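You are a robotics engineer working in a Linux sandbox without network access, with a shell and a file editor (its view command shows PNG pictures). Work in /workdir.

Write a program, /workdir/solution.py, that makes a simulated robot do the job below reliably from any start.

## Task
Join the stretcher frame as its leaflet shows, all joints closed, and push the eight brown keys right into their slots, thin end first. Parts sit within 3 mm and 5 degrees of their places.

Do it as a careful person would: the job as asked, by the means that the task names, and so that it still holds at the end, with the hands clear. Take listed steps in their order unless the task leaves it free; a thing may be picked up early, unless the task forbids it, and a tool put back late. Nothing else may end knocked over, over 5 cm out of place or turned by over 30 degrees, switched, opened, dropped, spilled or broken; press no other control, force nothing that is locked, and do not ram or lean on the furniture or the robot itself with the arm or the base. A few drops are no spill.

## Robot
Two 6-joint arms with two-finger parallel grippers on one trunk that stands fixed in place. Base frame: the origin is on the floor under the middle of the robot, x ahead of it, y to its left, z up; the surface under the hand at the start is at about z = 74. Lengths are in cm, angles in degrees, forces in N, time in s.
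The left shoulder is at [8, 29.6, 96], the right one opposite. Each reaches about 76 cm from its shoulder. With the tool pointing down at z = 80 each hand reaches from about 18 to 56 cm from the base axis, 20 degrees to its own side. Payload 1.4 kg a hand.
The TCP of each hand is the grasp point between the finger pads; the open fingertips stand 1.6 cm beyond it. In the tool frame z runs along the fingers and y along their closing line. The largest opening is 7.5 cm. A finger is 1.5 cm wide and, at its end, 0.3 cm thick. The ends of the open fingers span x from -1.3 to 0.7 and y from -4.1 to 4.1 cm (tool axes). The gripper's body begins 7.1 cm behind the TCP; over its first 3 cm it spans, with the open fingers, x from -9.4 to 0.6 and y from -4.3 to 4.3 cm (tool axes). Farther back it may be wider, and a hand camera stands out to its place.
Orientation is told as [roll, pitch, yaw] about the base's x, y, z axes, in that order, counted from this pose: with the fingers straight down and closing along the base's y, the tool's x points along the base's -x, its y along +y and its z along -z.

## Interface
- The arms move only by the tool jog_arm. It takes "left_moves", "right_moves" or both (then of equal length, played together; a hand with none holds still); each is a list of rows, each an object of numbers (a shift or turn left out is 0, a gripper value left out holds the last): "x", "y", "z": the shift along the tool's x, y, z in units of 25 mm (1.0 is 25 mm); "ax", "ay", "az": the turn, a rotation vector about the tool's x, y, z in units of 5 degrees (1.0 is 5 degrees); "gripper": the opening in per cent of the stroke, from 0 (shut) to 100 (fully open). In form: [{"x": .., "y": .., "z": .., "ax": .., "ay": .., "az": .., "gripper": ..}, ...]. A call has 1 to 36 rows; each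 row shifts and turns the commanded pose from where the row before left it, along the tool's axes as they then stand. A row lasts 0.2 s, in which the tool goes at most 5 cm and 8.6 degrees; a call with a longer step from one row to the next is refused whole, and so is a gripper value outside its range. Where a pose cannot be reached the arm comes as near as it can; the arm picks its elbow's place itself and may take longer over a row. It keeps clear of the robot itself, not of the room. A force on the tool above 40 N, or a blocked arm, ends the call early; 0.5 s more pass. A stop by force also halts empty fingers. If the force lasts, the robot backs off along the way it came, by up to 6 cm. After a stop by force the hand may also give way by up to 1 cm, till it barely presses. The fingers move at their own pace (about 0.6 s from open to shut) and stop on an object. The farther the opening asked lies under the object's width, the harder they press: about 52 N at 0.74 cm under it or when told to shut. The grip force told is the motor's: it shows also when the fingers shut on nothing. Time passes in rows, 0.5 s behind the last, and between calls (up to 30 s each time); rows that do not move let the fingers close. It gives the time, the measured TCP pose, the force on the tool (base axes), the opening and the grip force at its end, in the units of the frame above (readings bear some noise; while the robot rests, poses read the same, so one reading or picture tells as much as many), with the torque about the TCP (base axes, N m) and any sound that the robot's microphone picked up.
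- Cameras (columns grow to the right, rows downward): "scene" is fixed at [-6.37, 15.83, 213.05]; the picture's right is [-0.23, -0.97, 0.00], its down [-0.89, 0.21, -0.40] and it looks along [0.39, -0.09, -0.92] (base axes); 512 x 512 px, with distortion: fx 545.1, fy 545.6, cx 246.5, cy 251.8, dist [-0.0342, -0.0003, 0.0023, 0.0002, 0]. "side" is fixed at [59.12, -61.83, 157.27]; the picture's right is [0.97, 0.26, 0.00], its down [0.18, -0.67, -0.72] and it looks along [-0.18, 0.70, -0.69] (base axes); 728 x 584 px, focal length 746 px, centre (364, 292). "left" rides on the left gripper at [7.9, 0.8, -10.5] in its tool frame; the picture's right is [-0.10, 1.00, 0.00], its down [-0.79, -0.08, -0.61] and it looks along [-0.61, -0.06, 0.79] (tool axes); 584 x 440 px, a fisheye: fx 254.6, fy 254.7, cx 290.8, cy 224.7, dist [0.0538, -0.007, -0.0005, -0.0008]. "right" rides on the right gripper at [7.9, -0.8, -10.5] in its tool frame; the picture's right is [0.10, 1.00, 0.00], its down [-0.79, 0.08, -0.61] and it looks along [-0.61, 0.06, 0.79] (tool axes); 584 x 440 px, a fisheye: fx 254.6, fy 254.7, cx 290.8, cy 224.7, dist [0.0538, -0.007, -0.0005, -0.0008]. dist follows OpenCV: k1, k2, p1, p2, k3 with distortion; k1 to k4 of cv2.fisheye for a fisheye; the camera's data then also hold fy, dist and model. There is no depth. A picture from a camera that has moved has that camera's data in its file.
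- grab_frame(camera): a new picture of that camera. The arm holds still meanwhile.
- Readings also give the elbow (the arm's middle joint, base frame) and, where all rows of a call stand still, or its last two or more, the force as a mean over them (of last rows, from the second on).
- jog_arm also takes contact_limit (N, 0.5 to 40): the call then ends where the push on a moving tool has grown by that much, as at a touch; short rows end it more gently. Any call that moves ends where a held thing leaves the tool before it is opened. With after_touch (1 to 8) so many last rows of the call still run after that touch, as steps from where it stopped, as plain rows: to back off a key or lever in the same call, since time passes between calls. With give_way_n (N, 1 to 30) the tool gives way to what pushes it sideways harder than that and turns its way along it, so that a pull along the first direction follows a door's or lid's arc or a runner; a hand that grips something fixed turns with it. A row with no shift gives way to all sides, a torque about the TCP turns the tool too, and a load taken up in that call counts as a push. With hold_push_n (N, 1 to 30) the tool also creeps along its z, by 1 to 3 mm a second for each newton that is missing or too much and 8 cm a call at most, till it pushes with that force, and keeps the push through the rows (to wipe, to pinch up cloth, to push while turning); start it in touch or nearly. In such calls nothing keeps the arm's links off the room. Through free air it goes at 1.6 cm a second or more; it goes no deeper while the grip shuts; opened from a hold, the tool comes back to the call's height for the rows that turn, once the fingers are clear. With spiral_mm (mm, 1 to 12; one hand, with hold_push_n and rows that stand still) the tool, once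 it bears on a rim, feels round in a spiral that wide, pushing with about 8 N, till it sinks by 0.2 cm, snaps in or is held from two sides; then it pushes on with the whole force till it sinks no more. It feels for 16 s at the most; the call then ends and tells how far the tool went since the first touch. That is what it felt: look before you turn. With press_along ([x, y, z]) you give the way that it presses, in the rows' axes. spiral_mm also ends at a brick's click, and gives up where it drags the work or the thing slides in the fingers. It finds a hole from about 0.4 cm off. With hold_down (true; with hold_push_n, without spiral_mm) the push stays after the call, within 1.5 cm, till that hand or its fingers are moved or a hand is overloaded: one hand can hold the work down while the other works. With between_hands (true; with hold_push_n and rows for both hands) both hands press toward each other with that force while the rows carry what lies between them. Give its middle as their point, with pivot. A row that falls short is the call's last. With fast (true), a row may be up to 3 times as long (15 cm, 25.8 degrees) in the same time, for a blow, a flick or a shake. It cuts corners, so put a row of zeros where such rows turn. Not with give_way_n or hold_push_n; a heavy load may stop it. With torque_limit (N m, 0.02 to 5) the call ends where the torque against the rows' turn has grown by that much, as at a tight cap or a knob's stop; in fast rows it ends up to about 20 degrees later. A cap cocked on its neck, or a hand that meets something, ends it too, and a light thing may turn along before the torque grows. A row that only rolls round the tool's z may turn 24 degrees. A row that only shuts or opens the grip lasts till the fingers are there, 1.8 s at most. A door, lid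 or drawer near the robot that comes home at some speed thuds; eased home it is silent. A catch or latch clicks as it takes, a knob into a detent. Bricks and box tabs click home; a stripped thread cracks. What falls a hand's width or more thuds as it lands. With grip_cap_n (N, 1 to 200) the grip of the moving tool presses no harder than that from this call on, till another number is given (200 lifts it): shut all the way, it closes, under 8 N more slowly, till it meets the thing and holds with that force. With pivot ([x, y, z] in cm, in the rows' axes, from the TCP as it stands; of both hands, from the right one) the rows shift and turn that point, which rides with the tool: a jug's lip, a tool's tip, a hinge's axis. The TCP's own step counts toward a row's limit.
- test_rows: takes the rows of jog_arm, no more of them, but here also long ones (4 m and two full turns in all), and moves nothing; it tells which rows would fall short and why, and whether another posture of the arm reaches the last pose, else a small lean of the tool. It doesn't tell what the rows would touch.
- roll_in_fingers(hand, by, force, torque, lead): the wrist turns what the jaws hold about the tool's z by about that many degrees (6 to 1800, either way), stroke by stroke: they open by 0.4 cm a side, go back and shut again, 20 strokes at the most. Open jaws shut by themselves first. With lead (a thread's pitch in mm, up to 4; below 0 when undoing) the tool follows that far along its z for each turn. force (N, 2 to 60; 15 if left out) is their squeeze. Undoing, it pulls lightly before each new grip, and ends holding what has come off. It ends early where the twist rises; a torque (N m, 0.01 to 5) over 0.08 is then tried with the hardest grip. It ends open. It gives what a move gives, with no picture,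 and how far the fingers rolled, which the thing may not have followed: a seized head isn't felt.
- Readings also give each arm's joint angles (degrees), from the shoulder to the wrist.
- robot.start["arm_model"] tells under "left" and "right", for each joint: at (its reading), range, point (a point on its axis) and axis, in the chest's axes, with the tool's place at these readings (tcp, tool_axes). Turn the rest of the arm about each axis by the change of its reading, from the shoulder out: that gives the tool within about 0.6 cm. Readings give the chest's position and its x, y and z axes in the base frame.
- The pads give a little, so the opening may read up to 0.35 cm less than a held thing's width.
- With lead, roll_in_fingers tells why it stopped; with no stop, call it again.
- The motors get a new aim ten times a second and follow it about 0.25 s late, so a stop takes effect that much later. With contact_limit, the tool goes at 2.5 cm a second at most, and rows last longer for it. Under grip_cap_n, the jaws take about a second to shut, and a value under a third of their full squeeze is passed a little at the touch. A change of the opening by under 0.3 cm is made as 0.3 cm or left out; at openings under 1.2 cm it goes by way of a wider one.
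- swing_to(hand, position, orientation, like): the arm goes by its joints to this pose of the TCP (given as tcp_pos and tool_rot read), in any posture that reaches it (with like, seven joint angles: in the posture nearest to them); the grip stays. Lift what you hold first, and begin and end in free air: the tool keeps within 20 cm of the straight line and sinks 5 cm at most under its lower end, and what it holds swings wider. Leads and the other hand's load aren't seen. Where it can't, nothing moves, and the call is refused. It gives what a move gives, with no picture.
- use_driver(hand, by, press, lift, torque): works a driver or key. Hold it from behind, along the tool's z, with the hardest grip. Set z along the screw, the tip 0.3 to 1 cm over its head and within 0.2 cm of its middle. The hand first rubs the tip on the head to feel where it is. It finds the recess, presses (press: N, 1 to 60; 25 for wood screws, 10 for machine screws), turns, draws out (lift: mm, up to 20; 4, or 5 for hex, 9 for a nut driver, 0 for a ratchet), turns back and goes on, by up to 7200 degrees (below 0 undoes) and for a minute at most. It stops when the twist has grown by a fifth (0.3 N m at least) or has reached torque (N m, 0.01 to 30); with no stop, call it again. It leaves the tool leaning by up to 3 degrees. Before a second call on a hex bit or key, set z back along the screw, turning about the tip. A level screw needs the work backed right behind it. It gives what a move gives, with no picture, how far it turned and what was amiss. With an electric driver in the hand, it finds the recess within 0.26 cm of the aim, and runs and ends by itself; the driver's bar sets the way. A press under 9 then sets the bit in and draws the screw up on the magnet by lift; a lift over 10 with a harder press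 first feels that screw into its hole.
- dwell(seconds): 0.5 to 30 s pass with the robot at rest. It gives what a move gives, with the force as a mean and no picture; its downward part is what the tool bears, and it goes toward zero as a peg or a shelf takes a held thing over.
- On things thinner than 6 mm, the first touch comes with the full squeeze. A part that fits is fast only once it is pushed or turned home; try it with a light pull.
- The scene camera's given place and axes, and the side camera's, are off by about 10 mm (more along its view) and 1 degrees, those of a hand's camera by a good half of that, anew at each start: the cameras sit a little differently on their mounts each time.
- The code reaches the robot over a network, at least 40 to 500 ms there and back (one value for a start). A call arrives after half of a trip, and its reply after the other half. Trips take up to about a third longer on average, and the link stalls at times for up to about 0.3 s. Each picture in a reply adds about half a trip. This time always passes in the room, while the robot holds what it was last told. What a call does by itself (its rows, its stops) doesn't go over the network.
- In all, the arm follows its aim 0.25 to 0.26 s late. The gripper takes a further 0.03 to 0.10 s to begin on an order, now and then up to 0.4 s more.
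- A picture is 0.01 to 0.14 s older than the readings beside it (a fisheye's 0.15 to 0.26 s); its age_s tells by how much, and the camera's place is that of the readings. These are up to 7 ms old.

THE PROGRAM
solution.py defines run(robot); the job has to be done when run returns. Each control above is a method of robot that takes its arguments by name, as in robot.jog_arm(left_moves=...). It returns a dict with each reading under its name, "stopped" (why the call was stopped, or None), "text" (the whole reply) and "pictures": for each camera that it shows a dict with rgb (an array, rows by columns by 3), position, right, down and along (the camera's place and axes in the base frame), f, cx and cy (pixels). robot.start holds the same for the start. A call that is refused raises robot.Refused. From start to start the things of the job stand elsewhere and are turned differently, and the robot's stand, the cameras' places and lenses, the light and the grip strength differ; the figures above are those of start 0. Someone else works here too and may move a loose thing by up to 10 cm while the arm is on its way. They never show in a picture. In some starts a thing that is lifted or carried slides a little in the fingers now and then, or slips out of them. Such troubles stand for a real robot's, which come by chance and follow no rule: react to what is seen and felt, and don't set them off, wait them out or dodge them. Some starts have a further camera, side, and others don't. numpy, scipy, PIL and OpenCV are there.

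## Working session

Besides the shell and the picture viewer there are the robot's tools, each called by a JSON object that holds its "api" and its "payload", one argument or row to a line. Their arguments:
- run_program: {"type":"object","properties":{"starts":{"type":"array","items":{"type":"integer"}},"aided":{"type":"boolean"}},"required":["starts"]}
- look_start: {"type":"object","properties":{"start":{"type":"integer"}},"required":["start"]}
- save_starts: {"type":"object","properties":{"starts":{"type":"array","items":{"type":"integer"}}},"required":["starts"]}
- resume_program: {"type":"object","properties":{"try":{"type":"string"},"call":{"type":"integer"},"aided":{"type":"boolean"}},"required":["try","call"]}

Start 0 reads:
clock: 0.0
left_tcp_pos: [31.61, 23.88, 96.8]
left_tool_rot: [0.3, -0.2, -0.2]
left_ft_force: [-0.7, -0.4, -0.1]
left_ft_torque: [0.0, 0.03, 0.03]
left_grip_width: 7.5
left_grip_force: 0.0
left_joint angles: [11.8, 7.4, 0.0, 99.4, 73.1, 90.3, 11.5]
left_elbow: [11.29, 28.9, 122.2]
right_tcp_pos: [29.48, -40.6, 96.67]
right_tool_rot: [-0.4, 0.2, -0.3]
right_ft_force: [-0.2, 0.2, -0.2]
right_ft_torque: [-0.02, 0.01, -0.01]
right_grip_width: 7.5
right_grip_force: 0.0
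right_joint angles: [-20.6, 5.8, 0.0, 101.6, 72.7, 90.5, -20.3]
right_elbow: [10.41, -31.61, 122.31]
chest position: [0.01, 0.0, 95.99]
chest axes: [[1.0, 0.0004, 0.0], [-0.0004, 1.0, 0.0], [0.0, 0.0, 1.0]]
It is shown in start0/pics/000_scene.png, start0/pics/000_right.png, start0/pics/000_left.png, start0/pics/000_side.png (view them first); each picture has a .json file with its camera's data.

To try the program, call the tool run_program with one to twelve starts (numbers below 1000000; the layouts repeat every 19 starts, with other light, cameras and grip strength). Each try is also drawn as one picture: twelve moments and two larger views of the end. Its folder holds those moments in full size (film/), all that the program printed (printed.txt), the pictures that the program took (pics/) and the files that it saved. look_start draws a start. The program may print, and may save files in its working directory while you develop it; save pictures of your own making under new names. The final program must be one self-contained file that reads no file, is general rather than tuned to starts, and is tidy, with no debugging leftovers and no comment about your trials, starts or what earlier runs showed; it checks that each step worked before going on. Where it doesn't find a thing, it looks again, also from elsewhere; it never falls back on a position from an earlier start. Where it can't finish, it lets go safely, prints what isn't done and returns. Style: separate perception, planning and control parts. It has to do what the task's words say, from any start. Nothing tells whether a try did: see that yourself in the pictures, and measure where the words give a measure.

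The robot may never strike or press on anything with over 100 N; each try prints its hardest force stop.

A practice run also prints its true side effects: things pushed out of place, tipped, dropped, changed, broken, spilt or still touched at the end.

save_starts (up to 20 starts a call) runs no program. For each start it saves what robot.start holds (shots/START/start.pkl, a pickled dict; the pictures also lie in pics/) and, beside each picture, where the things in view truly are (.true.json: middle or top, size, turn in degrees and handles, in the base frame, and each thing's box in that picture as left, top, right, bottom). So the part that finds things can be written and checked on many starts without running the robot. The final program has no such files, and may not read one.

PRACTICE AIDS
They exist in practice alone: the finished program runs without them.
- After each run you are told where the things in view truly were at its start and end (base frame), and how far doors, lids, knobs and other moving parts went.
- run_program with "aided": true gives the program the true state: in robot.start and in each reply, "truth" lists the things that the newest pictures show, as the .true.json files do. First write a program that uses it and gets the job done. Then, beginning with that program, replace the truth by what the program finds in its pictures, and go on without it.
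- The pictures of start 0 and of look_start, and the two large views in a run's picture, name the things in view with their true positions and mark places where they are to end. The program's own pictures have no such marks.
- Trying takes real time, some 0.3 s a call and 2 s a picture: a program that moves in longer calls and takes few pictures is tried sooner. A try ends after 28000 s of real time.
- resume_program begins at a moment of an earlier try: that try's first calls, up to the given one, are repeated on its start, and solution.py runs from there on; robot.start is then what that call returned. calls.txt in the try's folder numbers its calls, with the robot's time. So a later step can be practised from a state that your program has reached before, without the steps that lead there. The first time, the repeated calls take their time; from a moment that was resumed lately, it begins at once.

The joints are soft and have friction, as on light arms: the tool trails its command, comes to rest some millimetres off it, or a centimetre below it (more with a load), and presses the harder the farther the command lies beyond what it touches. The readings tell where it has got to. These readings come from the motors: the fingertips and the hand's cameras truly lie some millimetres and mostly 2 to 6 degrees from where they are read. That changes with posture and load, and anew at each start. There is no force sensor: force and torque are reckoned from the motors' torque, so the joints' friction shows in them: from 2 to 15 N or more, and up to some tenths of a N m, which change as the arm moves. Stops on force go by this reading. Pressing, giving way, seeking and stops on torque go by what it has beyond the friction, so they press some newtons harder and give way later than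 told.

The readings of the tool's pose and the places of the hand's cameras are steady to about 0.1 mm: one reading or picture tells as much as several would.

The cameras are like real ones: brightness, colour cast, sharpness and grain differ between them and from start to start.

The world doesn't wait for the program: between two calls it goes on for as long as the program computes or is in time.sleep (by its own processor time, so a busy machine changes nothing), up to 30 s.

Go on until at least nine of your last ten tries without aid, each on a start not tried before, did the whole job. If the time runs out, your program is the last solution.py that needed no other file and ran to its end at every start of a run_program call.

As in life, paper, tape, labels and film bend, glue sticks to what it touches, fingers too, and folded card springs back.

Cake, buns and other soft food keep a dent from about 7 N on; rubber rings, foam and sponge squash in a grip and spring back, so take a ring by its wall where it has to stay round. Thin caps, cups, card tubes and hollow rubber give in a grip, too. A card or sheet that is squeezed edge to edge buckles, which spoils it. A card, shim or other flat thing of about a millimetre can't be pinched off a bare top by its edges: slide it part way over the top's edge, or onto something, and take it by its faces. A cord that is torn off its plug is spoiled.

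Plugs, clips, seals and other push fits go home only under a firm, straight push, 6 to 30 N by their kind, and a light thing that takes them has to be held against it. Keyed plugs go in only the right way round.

```bash
cd /workdir; ls -laR . | head -60; cat start0/pics/*.json; nproc; free -g; python3 -V
```

```text
.:
total 16
drwxr-xr-x  4 agent agent 4096 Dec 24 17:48 .
drwxr-xr-x 22 root  root  4096 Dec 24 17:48 ..
drwxr-xr-x  2 agent agent 4096 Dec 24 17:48 pics
drwxr-xr-x  3 agent agent 4096 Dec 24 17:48 start0

./pics:
total 8
drwxr-xr-x 2 agent agent 4096 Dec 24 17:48 .
drwxr-xr-x 4 agent agent 4096 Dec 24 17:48 ..

./start0:
total 12
drwxr-xr-x 3 agent agent 4096 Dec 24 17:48 .
drwxr-xr-x 4 agent agent 4096 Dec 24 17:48 ..
drwxr-xr-x 2 agent agent 4096 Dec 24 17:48 pics

./start0/pics:
total 1736
drwxr-xr-x 2 agent agent   4096 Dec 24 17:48 .
drwxr-xr-x 3 agent agent   4096 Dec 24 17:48 ..
-rw-r--r-- 1 agent agent    271 Jan  1  1970 000_left.json
-rw-r--r-- 1 agent agent 349865 Jan  1  1970 000_left.png
-rw-r--r-- 1 agent agent    274 Jan  1  1970 000_right.json
-rw-r--r-- 1 agent agent 336763 Jan  1  1970 000_right.png
-rw-r--r-- 1 agent agent    275 Jan  1  1970 000_scene.json
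-rw-r--r-- 1 agent agent 408381 Jan  1  1970 000_scene.png
-rw-r--r-- 1 agent agent    196 Jan  1  1970 000_side.json
-rw-r--r-- 1 agent agent 650216 Jan  1  1970 000_side.png
{"position": [23.62, 24.64, 107.27], "right": [0.1014, 0.9948, 0.0051], "down": [0.785, -0.0832, 0.614], "along": [0.6112, -0.0583, -0.7894], "f": 254.6, "cx": 290.8, "cy": 224.7, "fy": 254.7, "dist": [0.0538, -0.007, -0.0005, -0.0008], "model": "fisheye", "age_s": 0.19}{"position": [21.43, -41.26, 107.19], "right": [-0.0928, 0.9956, -0.0077], "down": [0.7902, 0.0783, 0.6079], "along": [0.6059, 0.0504, -0.794], "f": 254.6, "cx": 290.8, "cy": 224.7, "fy": 254.7, "dist": [0.0538, -0.007, -0.0005, -0.0008], "model": "fisheye", "age_s": 0.186}{"position": [-6.37, 15.83, 213.05], "right": [-0.227, -0.9739, 0.0], "down": [-0.8938, 0.2084, -0.3972], "along": [0.3868, -0.0902, -0.9177], "f": 545.1, "cx": 246.5, "cy": 251.8, "fy": 545.6, "dist": [-0.0342, -0.0003, 0.0023, 0.0002, 0], "model": "radial", "age_s": 0.035}{"position": [59.12, -61.83, 157.27], "right": [0.9669, 0.2551, 0.0], "down": [0.1768, -0.6702, -0.7208], "along": [-0.1839, 0.6969, -0.6931], "f": 746.1, "cx": 364.0, "cy": 292.0, "age_s": 0.024}2
               total        used        free      shared  buff/cache   available
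Mem:               3           0           3           0           0           3
Swap:              0           0           0
Python 3.13.15
```

View /workdir/start0/pics/000_scene.png

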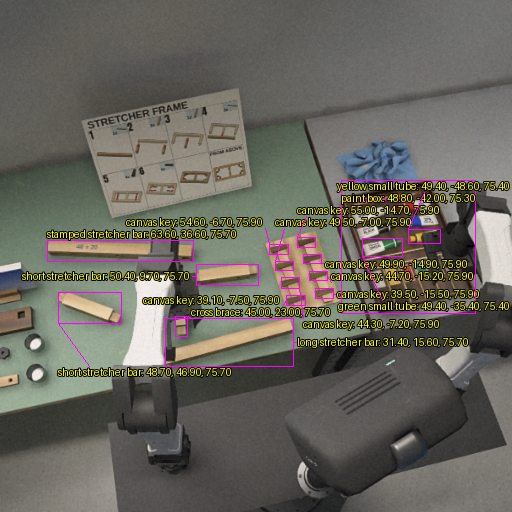

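View /workdir/start0/pics/000_right.png

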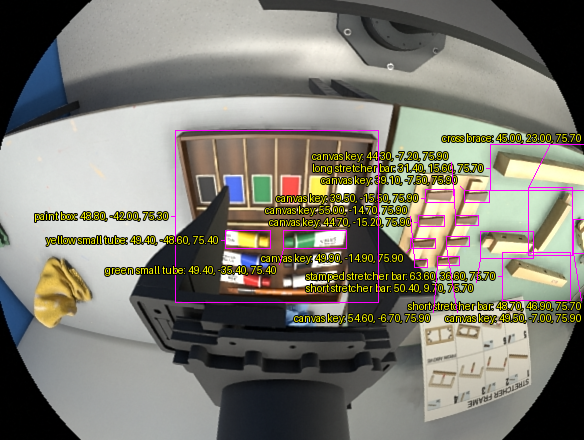

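View /workdir/start0/pics/000_left.png

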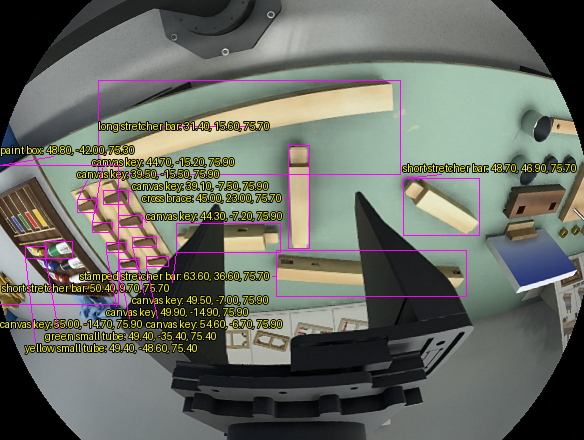

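View /workdir/start0/pics/000_side.png

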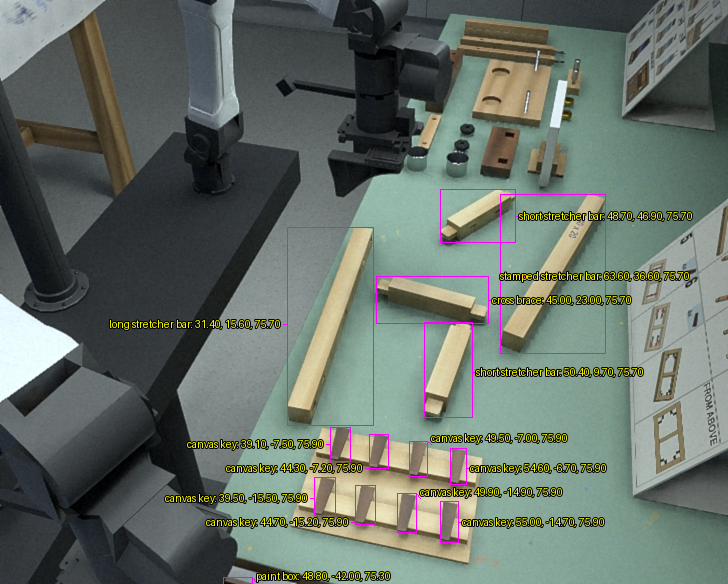

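{"api": "save_starts", "payload": {
  "starts": [0,1,2,3,4,5,6,7,8,9,10,11,12,13,14,15,16,17,18]
}}

```text
shots/0: start.pkl, pics/000_scene.true.json, pics/000_right.true.json, pics/000_left.true.json, pics/000_side.true.json
shots/1: start.pkl, pics/000_scene.true.json, pics/000_right.true.json, pics/000_left.true.json, pics/000_side.true.json
shots/2: start.pkl, pics/000_scene.true.json, pics/000_right.true.json, pics/000_left.true.json, pics/000_side.true.json
shots/3: start.pkl, pics/000_scene.true.json, pics/000_right.true.json, pics/000_left.true.json, pics/000_side.true.json
shots/4: start.pkl, pics/000_scene.true.json, pics/000_right.true.json, pics/000_left.true.json, pics/000_side.true.json
shots/5: start.pkl, pics/000_scene.true.json, pics/000_right.true.json, pics/000_left.true.json, pics/000_side.true.json
shots/6: start.pkl, pics/000_scene.true.json, pics/000_right.true.json, pics/000_left.true.json, pics/000_side.true.json
shots/7: start.pkl, pics/000_scene.true.json, pics/000_right.true.json, pics/000_left.true.json, pics/000_side.true.json
shots/8: start.pkl, pics/000_scene.true.json, pics/000_right.true.json, pics/000_left.true.json, pics/000_side.true.json
shots/9: start.pkl, pics/000_scene.true.json, pics/000_right.true.json, pics/000_left.true.json, pics/000_side.true.json
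shots/10: start.pkl, pics/000_scene.true.json, pics/000_right.true.json, pics/000_left.true.json, pics/000_side.true.json
shots/11: start.pkl, pics/000_scene.true.json, pics/000_right.true.json, pics/000_left.true.json, pics/000_side.true.json
shots/12: start.pkl, pics/000_scene.true.json, pics/000_right.true.json, pics/000_left.true.json, pics/000_side.true.json
shots/13: start.pkl, pics/000_scene.true.json, pics/000_right.true.json, pics/000_left.true.json, pics/000_side.true.json
shots/14: start.pkl, pics/000_scene.true.json, pics/000_right.true.json, pics/000_left.true.json, pics/000_side.true.json
shots/15: start.pkl, pics/000_scene.true.json, pics/000_right.true.json, pics/000_left.true.json, pics/000_side.true.json
shots/16: start.pkl, pics/000_scene.true.json, pics/000_right.true.json, pics/000_left.true.json, pics/000_side.true.json
shots/17: start.pkl, pics/000_scene.true.json, pics/000_right.true.json, pics/000_left.true.json, pics/000_side.true.json
shots/18: start.pkl, pics/000_scene.true.json, pics/000_right.true.json, pics/000_left.true.json, pics/000_side.true.json
```

```bash
cd /workdir; ls -R shots/0; cat shots/0/pics/000_scene.true.json; echo; python3 -c "
import pickle
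d=pickle.load(open('shots/0/start.pkl','rb'))
for k,v in d.items():
    if k=='pictures':
        for c,p in v.items():
            print(c,{a:(b if a!='rgb' else b.shape) for a,b in p.items()})
    else: print(k,v)
"; pip list 2>/dev/null
```

```text
shots/0:
pics
start.pkl

shots/0/pics:
000_left.json
000_left.png
000_left.true.json
000_right.json
000_right.png
000_right.true.json
000_scene.json
000_scene.png
000_scene.true.json
000_side.json
000_side.png
000_side.true.json
{"time_s": 0.0, "things": [{"name": "stamped stretcher bar", "centre": [63.6, 36.6, 75.7], "size": [40.0, 3.2, 3.4], "yaw": -105.0, "tilt": 0, "foot_top_z": [74.0, 77.4], "box": [47, 240, 193, 261]}, {"name": "long stretcher bar", "centre": [31.4, 15.6, 75.7], "size": [40.0, 3.2, 3.4], "yaw": 93.0, "tilt": 0, "foot_top_z": [74.0, 77.4], "box": [165, 318, 293, 366]}, {"name": "short stretcher bar", "centre": [50.4, 9.7, 75.7], "size": [3.2, 18.0, 3.4], "yaw": 176.0, "tilt": 0, "foot_top_z": [74.0, 77.4], "box": [196, 264, 258, 285]}, {"name": "short stretcher bar", "centre": [48.7, 46.9, 75.7], "size": [3.2, 18.0, 3.4], "yaw": -33.0, "tilt": 0, "foot_top_z": [74.0, 77.4], "box": [58, 292, 121, 323]}, {"name": "cross brace", "centre": [45.0, 23.0, 75.7], "size": [2.6, 18.0, 3.4], "yaw": 84.0, "tilt": 0, "foot_top_z": [74.0, 77.4], "box": [175, 316, 187, 336]}, {"name": "canvas key", "centre": [39.1, -7.5, 75.9], "size": [1.8, 5.0, 0.5], "yaw": -177.0, "tilt": 0, "foot_top_z": [75.7, 76.2], "box": [286, 295, 305, 305]}, {"name": "canvas key", "centre": [39.5, -15.5, 75.9], "size": [1.8, 5.0, 0.5], "yaw": -177.0, "tilt": 0, "foot_top_z": [75.7, 76.2], "box": [315, 288, 333, 298]}, {"name": "canvas key", "centre": [44.3, -7.2, 75.9], "size": [1.8, 5.0, 0.5], "yaw": -177.0, "tilt": 0, "foot_top_z": [75.7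, 76.2], "box": [281, 277, 299, 288]}, {"name": "canvas key", "centre": [44.7, -15.2, 75.9], "size": [1.8, 5.0, 0.5], "yaw": -177.0, "tilt": 0, "foot_top_z": [75.7, 76.2], "box": [309, 271, 327, 280]}, {"name": "canvas key", "centre": [49.5, -7.0, 75.9], "size": [1.8, 5.0, 0.5], "yaw": -177.0, "tilt": 0, "foot_top_z": [75.7, 76.2], "box": [275, 261, 293, 270]}, {"name": "canvas key", "centre": [49.9, -14.9, 75.9], "size": [1.8, 5.0, 0.5], "yaw": -177.0, "tilt": 0, "foot_top_z": [75.7, 76.2], "box": [303, 254, 321, 263]}, {"name": "canvas key", "centre": [54.6, -6.7, 75.9], "size": [1.8, 5.0, 0.5], "yaw": -177.0, "tilt": 0, "foot_top_z": [75.7, 76.2], "box": [269, 244, 288, 254]}, {"name": "canvas key", "centre": [55.0, -14.7, 75.9], "size": [1.8, 5.0, 0.5], "yaw": -177.0, "tilt": 0, "foot_top_z": [75.7, 76.2], "box": [297, 237, 315, 247]}, {"name": "paint box", "centre": [48.8, -42.0, 75.3], "size": [27.0, 35.6, 2.6], "yaw": -90.0, "tilt": 0, "foot_top_z": [74.0, 76.6], "box": [341, 180, 475, 313]}, {"name": "green small tube", "centre": [49.4, -35.4, 75.4], "size": [10.6, 3.5, 2.5], "yaw": -90.0, "tilt": 7, "foot_top_z": [73.5, 77.3], "box": [362, 238, 402, 256]}, {"name": "yellow small tube", "centre": [49.4, -48.6, 75.4], "size": [10.6, 3.5, 2.5], "yaw": 90.0, "tilt": 7, "foot_top_z": [73.5, 77.3], "box": [408, 229, 440, 243]}]}
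stopped None
text clock: 0.0
left_tcp_pos: [31.61, 23.88, 96.8]
left_tool_rot: [0.3, -0.2, -0.2]
left_ft_force: [-0.7, -0.4, -0.1]
left_ft_torque: [0.0, 0.03, 0.03]
left_grip_width: 7.5
left_grip_force: 0.0
left_joint angles: [11.8, 7.4, 0.0, 99.4, 73.1, 90.3, 11.5]
left_elbow: [11.29, 28.9, 122.2]
right_tcp_pos: [29.48, -40.6, 96.67]
right_tool_rot: [-0.4, 0.2, -0.3]
right_ft_force: [-0.2, 0.2, -0.2]
right_ft_torque: [-0.02, 0.01, -0.01]
right_grip_width: 7.5
right_grip_force: 0.0
right_joint angles: [-20.6, 5.8, 0.0, 101.6, 72.7, 90.5, -20.3]
right_elbow: [10.41, -31.61, 122.31]
chest position: [0.01, 0.0, 95.99]
chest axes: [[1.0, 0.0004, 0.0], [-0.0004, 1.0, 0.0], [0.0, 0.0, 1.0]]
clock 0.0
left_tcp_pos [31.61, 23.88, 96.8]
left_tool_rot [0.3, -0.2, -0.2]
left_ft_force [-0.7, -0.4, -0.1]
left_ft_torque [0.0, 0.03, 0.03]
left_grip_width 7.5
left_grip_force 0.0
left_joint angles [11.8, 7.4, 0.0, 99.4, 73.1, 90.3, 11.5]
left_elbow [11.29, 28.9, 122.2]
right_tcp_pos [29.48, -40.6, 96.67]
right_tool_rot [-0.4, 0.2, -0.3]
right_ft_force [-0.2, 0.2, -0.2]
right_ft_torque [-0.02, 0.01, -0.01]
right_grip_width 7.5
right_grip_force 0.0
right_joint angles [-20.6, 5.8, 0.0, 101.6, 72.7, 90.5, -20.3]
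right_elbow [10.41, -31.61, 122.31]
chest position [0.01, 0.0, 95.99]
chest axes [[1.0, 0.0004, 0.0], [-0.0004, 1.0, 0.0], [0.0, 0.0, 1.0]]
scene {'position': array([ -6.37,  15.83, 213.05]), 'right': array([-0.227 , -0.9739,  0.    ]), 'down': array([-0.8938,  0.2084, -0.3972]), 'along': array([ 0.3868, -0.0902, -0.9177]), 'f': 545.1, 'cx': 246.5, 'cy': 251.8, 'fy': 545.6, 'dist': array([-0.0342, -0.0003,  0.0023,  0.0002,  0.    ]), 'model': 'radial', 'age_s': 0.035, 'rgb': (512, 512, 3)}
right {'position': array([ 21.43, -41.26, 107.19]), 'right': array([-0.0928,  0.9956, -0.0077]), 'down': array([0.7902, 0.0783, 0.6079]), 'along': array([ 0.6059,  0.0504, -0.794 ]), 'f': 254.6, 'cx': 290.8, 'cy': 224.7, 'fy': 254.7, 'dist': array([ 0.0538, -0.007 , -0.0005, -0.0008]), 'model': 'fisheye', 'age_s': 0.186, 'rgb': (440, 584, 3)}
left {'position': array([ 23.62,  24.64, 107.27]), 'right': array([0.1014, 0.9948, 0.0051]), 'down': array([ 0.785 , -0.0832,  0.614 ]), 'along': array([ 0.6112, -0.0583, -0.7894]), 'f': 254.6, 'cx': 290.8, 'cy': 224.7, 'fy': 254.7, 'dist': array([ 0.0538, -0.007 , -0.0005, -0.0008]), 'model': 'fisheye', 'age_s': 0.19, 'rgb': (440, 584, 3)}
side {'position': array([ 59.12, -61.83, 157.27]), 'right': array([0.9669, 0.2551, 0.    ]), 'down': array([ 0.1768, -0.6702, -0.7208]), 'along': array([-0.1839,  0.6969, -0.6931]), 'f': 746.1, 'cx': 364.0, 'cy': 292.0, 'age_s': 0.024, 'rgb': (584, 728, 3)}
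arm_model {'left': {'at': [11.79, 7.41, 0.0, 99.37, 73.09, 90.32, 11.55], 'range': [[-148.0, 173.0], [-88.0, 118.0], [0.0, 0.0], [2.0, 175.0], [-88.0, 88.0], [2.0, 178.0], [-118.0, 118.0]], 'point': [[6.0, 30.0, -4.09], [7.96, 29.59, 0.0], [7.96, 29.59, 0.0], [11.29, 28.89, 26.18], [35.95, 23.75, 24.85], [39.83, 22.94, 17.46], [35.98, 23.76, 13.92]], 'axis': [[0.0, 0.0, -1.0], [0.2044, 0.9789, 0.0], [0.0, 0.0, 0.0], [0.2044, 0.9789, 0.0], [0.2044, 0.9789, 0.0], [0.9789, -0.2044, 0.0024], [-0.0035, -0.0051, 1.0]], 'slides': [False, False, False, False, False, False, False], 'tcp': [31.62, 23.85, 0.81], 'tool_axes': [[-1.0, 0.0043, -0.0035], [0.0043, 1.0, 0.0051], [0.0035, 0.0051, -1.0]]}, 'right': {'at': [-20.62, 5.78, 0.0, 101.61, 72.66, 90.5, -20.33], 'range': [[-148.0, 173.0], [-88.0, 118.0], [0.0, 0.0], [2.0, 175.0], [-88.0, 88.0], [2.0, 178.0], [-118.0, 118.0]], 'point': [[6.0, -30.0, -4.09], [7.87, -30.7, 0.0], [7.87, -30.7, 0.0], [10.36, -31.64, 26.27], [33.92, -40.5, 24.67], [37.61, -41.89, 17.27], [33.9, -40.53, 13.74]], 'axis': [[0.0, 0.0, 1.0], [0.3522, 0.9359, 0.0], [0.0, 0.0, 0.0], [0.3522, 0.9359, 0.0], [0.3522, 0.9359, 0.0], [-0.9359, 0.3522, 0.0009], [-0.0039, -0.0078, -1.0]], 'slides': [False, False, False, False, False, False, False], 'tcp': [29.45, -40.61, 0.66], 'tool_axes': [[-1.0, 0.005, 0.0039], [0.005, 1.0, -0.0078], [-0.0039, -0.0078, -1.0]]}}
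```

```bash
cd /workdir; python3 -c "
import cv2,numpy,scipy,PIL;print(cv2.__version__,numpy.__version__,scipy.__version__)
im=cv2.imread('shots/0/pics/000_scene.png')
c=im[80:230,70:260]
cv2.imwrite('pics/a.png',cv2.resize(c,None,fx=6,fy=6,interpolation=cv2.INTER_CUBIC))
import numpy as np
ims=[cv2.imread(f'shots/{i}/pics/000_scene.png') for i in range(19)]+[np.zeros((512,512,3),np.uint8)]
for k in range(2):
  g=np.vstack([np.hstack(ims[k*9+r*3:k*9+r*3+3]) for r in range(3)])
  cv2.imwrite(f'pics/g{k}.png',g)
"; python3 -c "import torch" ; python3 -c "import sklearn"; python3 -c "import matplotlib"; python3 -c "import mujoco"; which gcc g++
```

```text
4.12.0 2.3.5 1.16.1Traceback (most recent call last):
  File "<string>", line 1, in <module>
    import torch
ModuleNotFoundError: No module named 'torch'
Traceback (most recent call last):
  File "<string>", line 1, in <module>
    import sklearn
ModuleNotFoundError: No module named 'sklearn'
Traceback (most recent call last):
  File "<string>", line 1, in <module>
    import matplotlib
ModuleNotFoundError: No module named 'matplotlib'
which: no gcc in (/usr/local/sbin:/usr/local/bin:/usr/sbin:/usr/bin:/sbin:/bin)
which: no g++ in (/usr/local/sbin:/usr/local/bin:/usr/sbin:/usr/bin:/sbin:/bin)
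```

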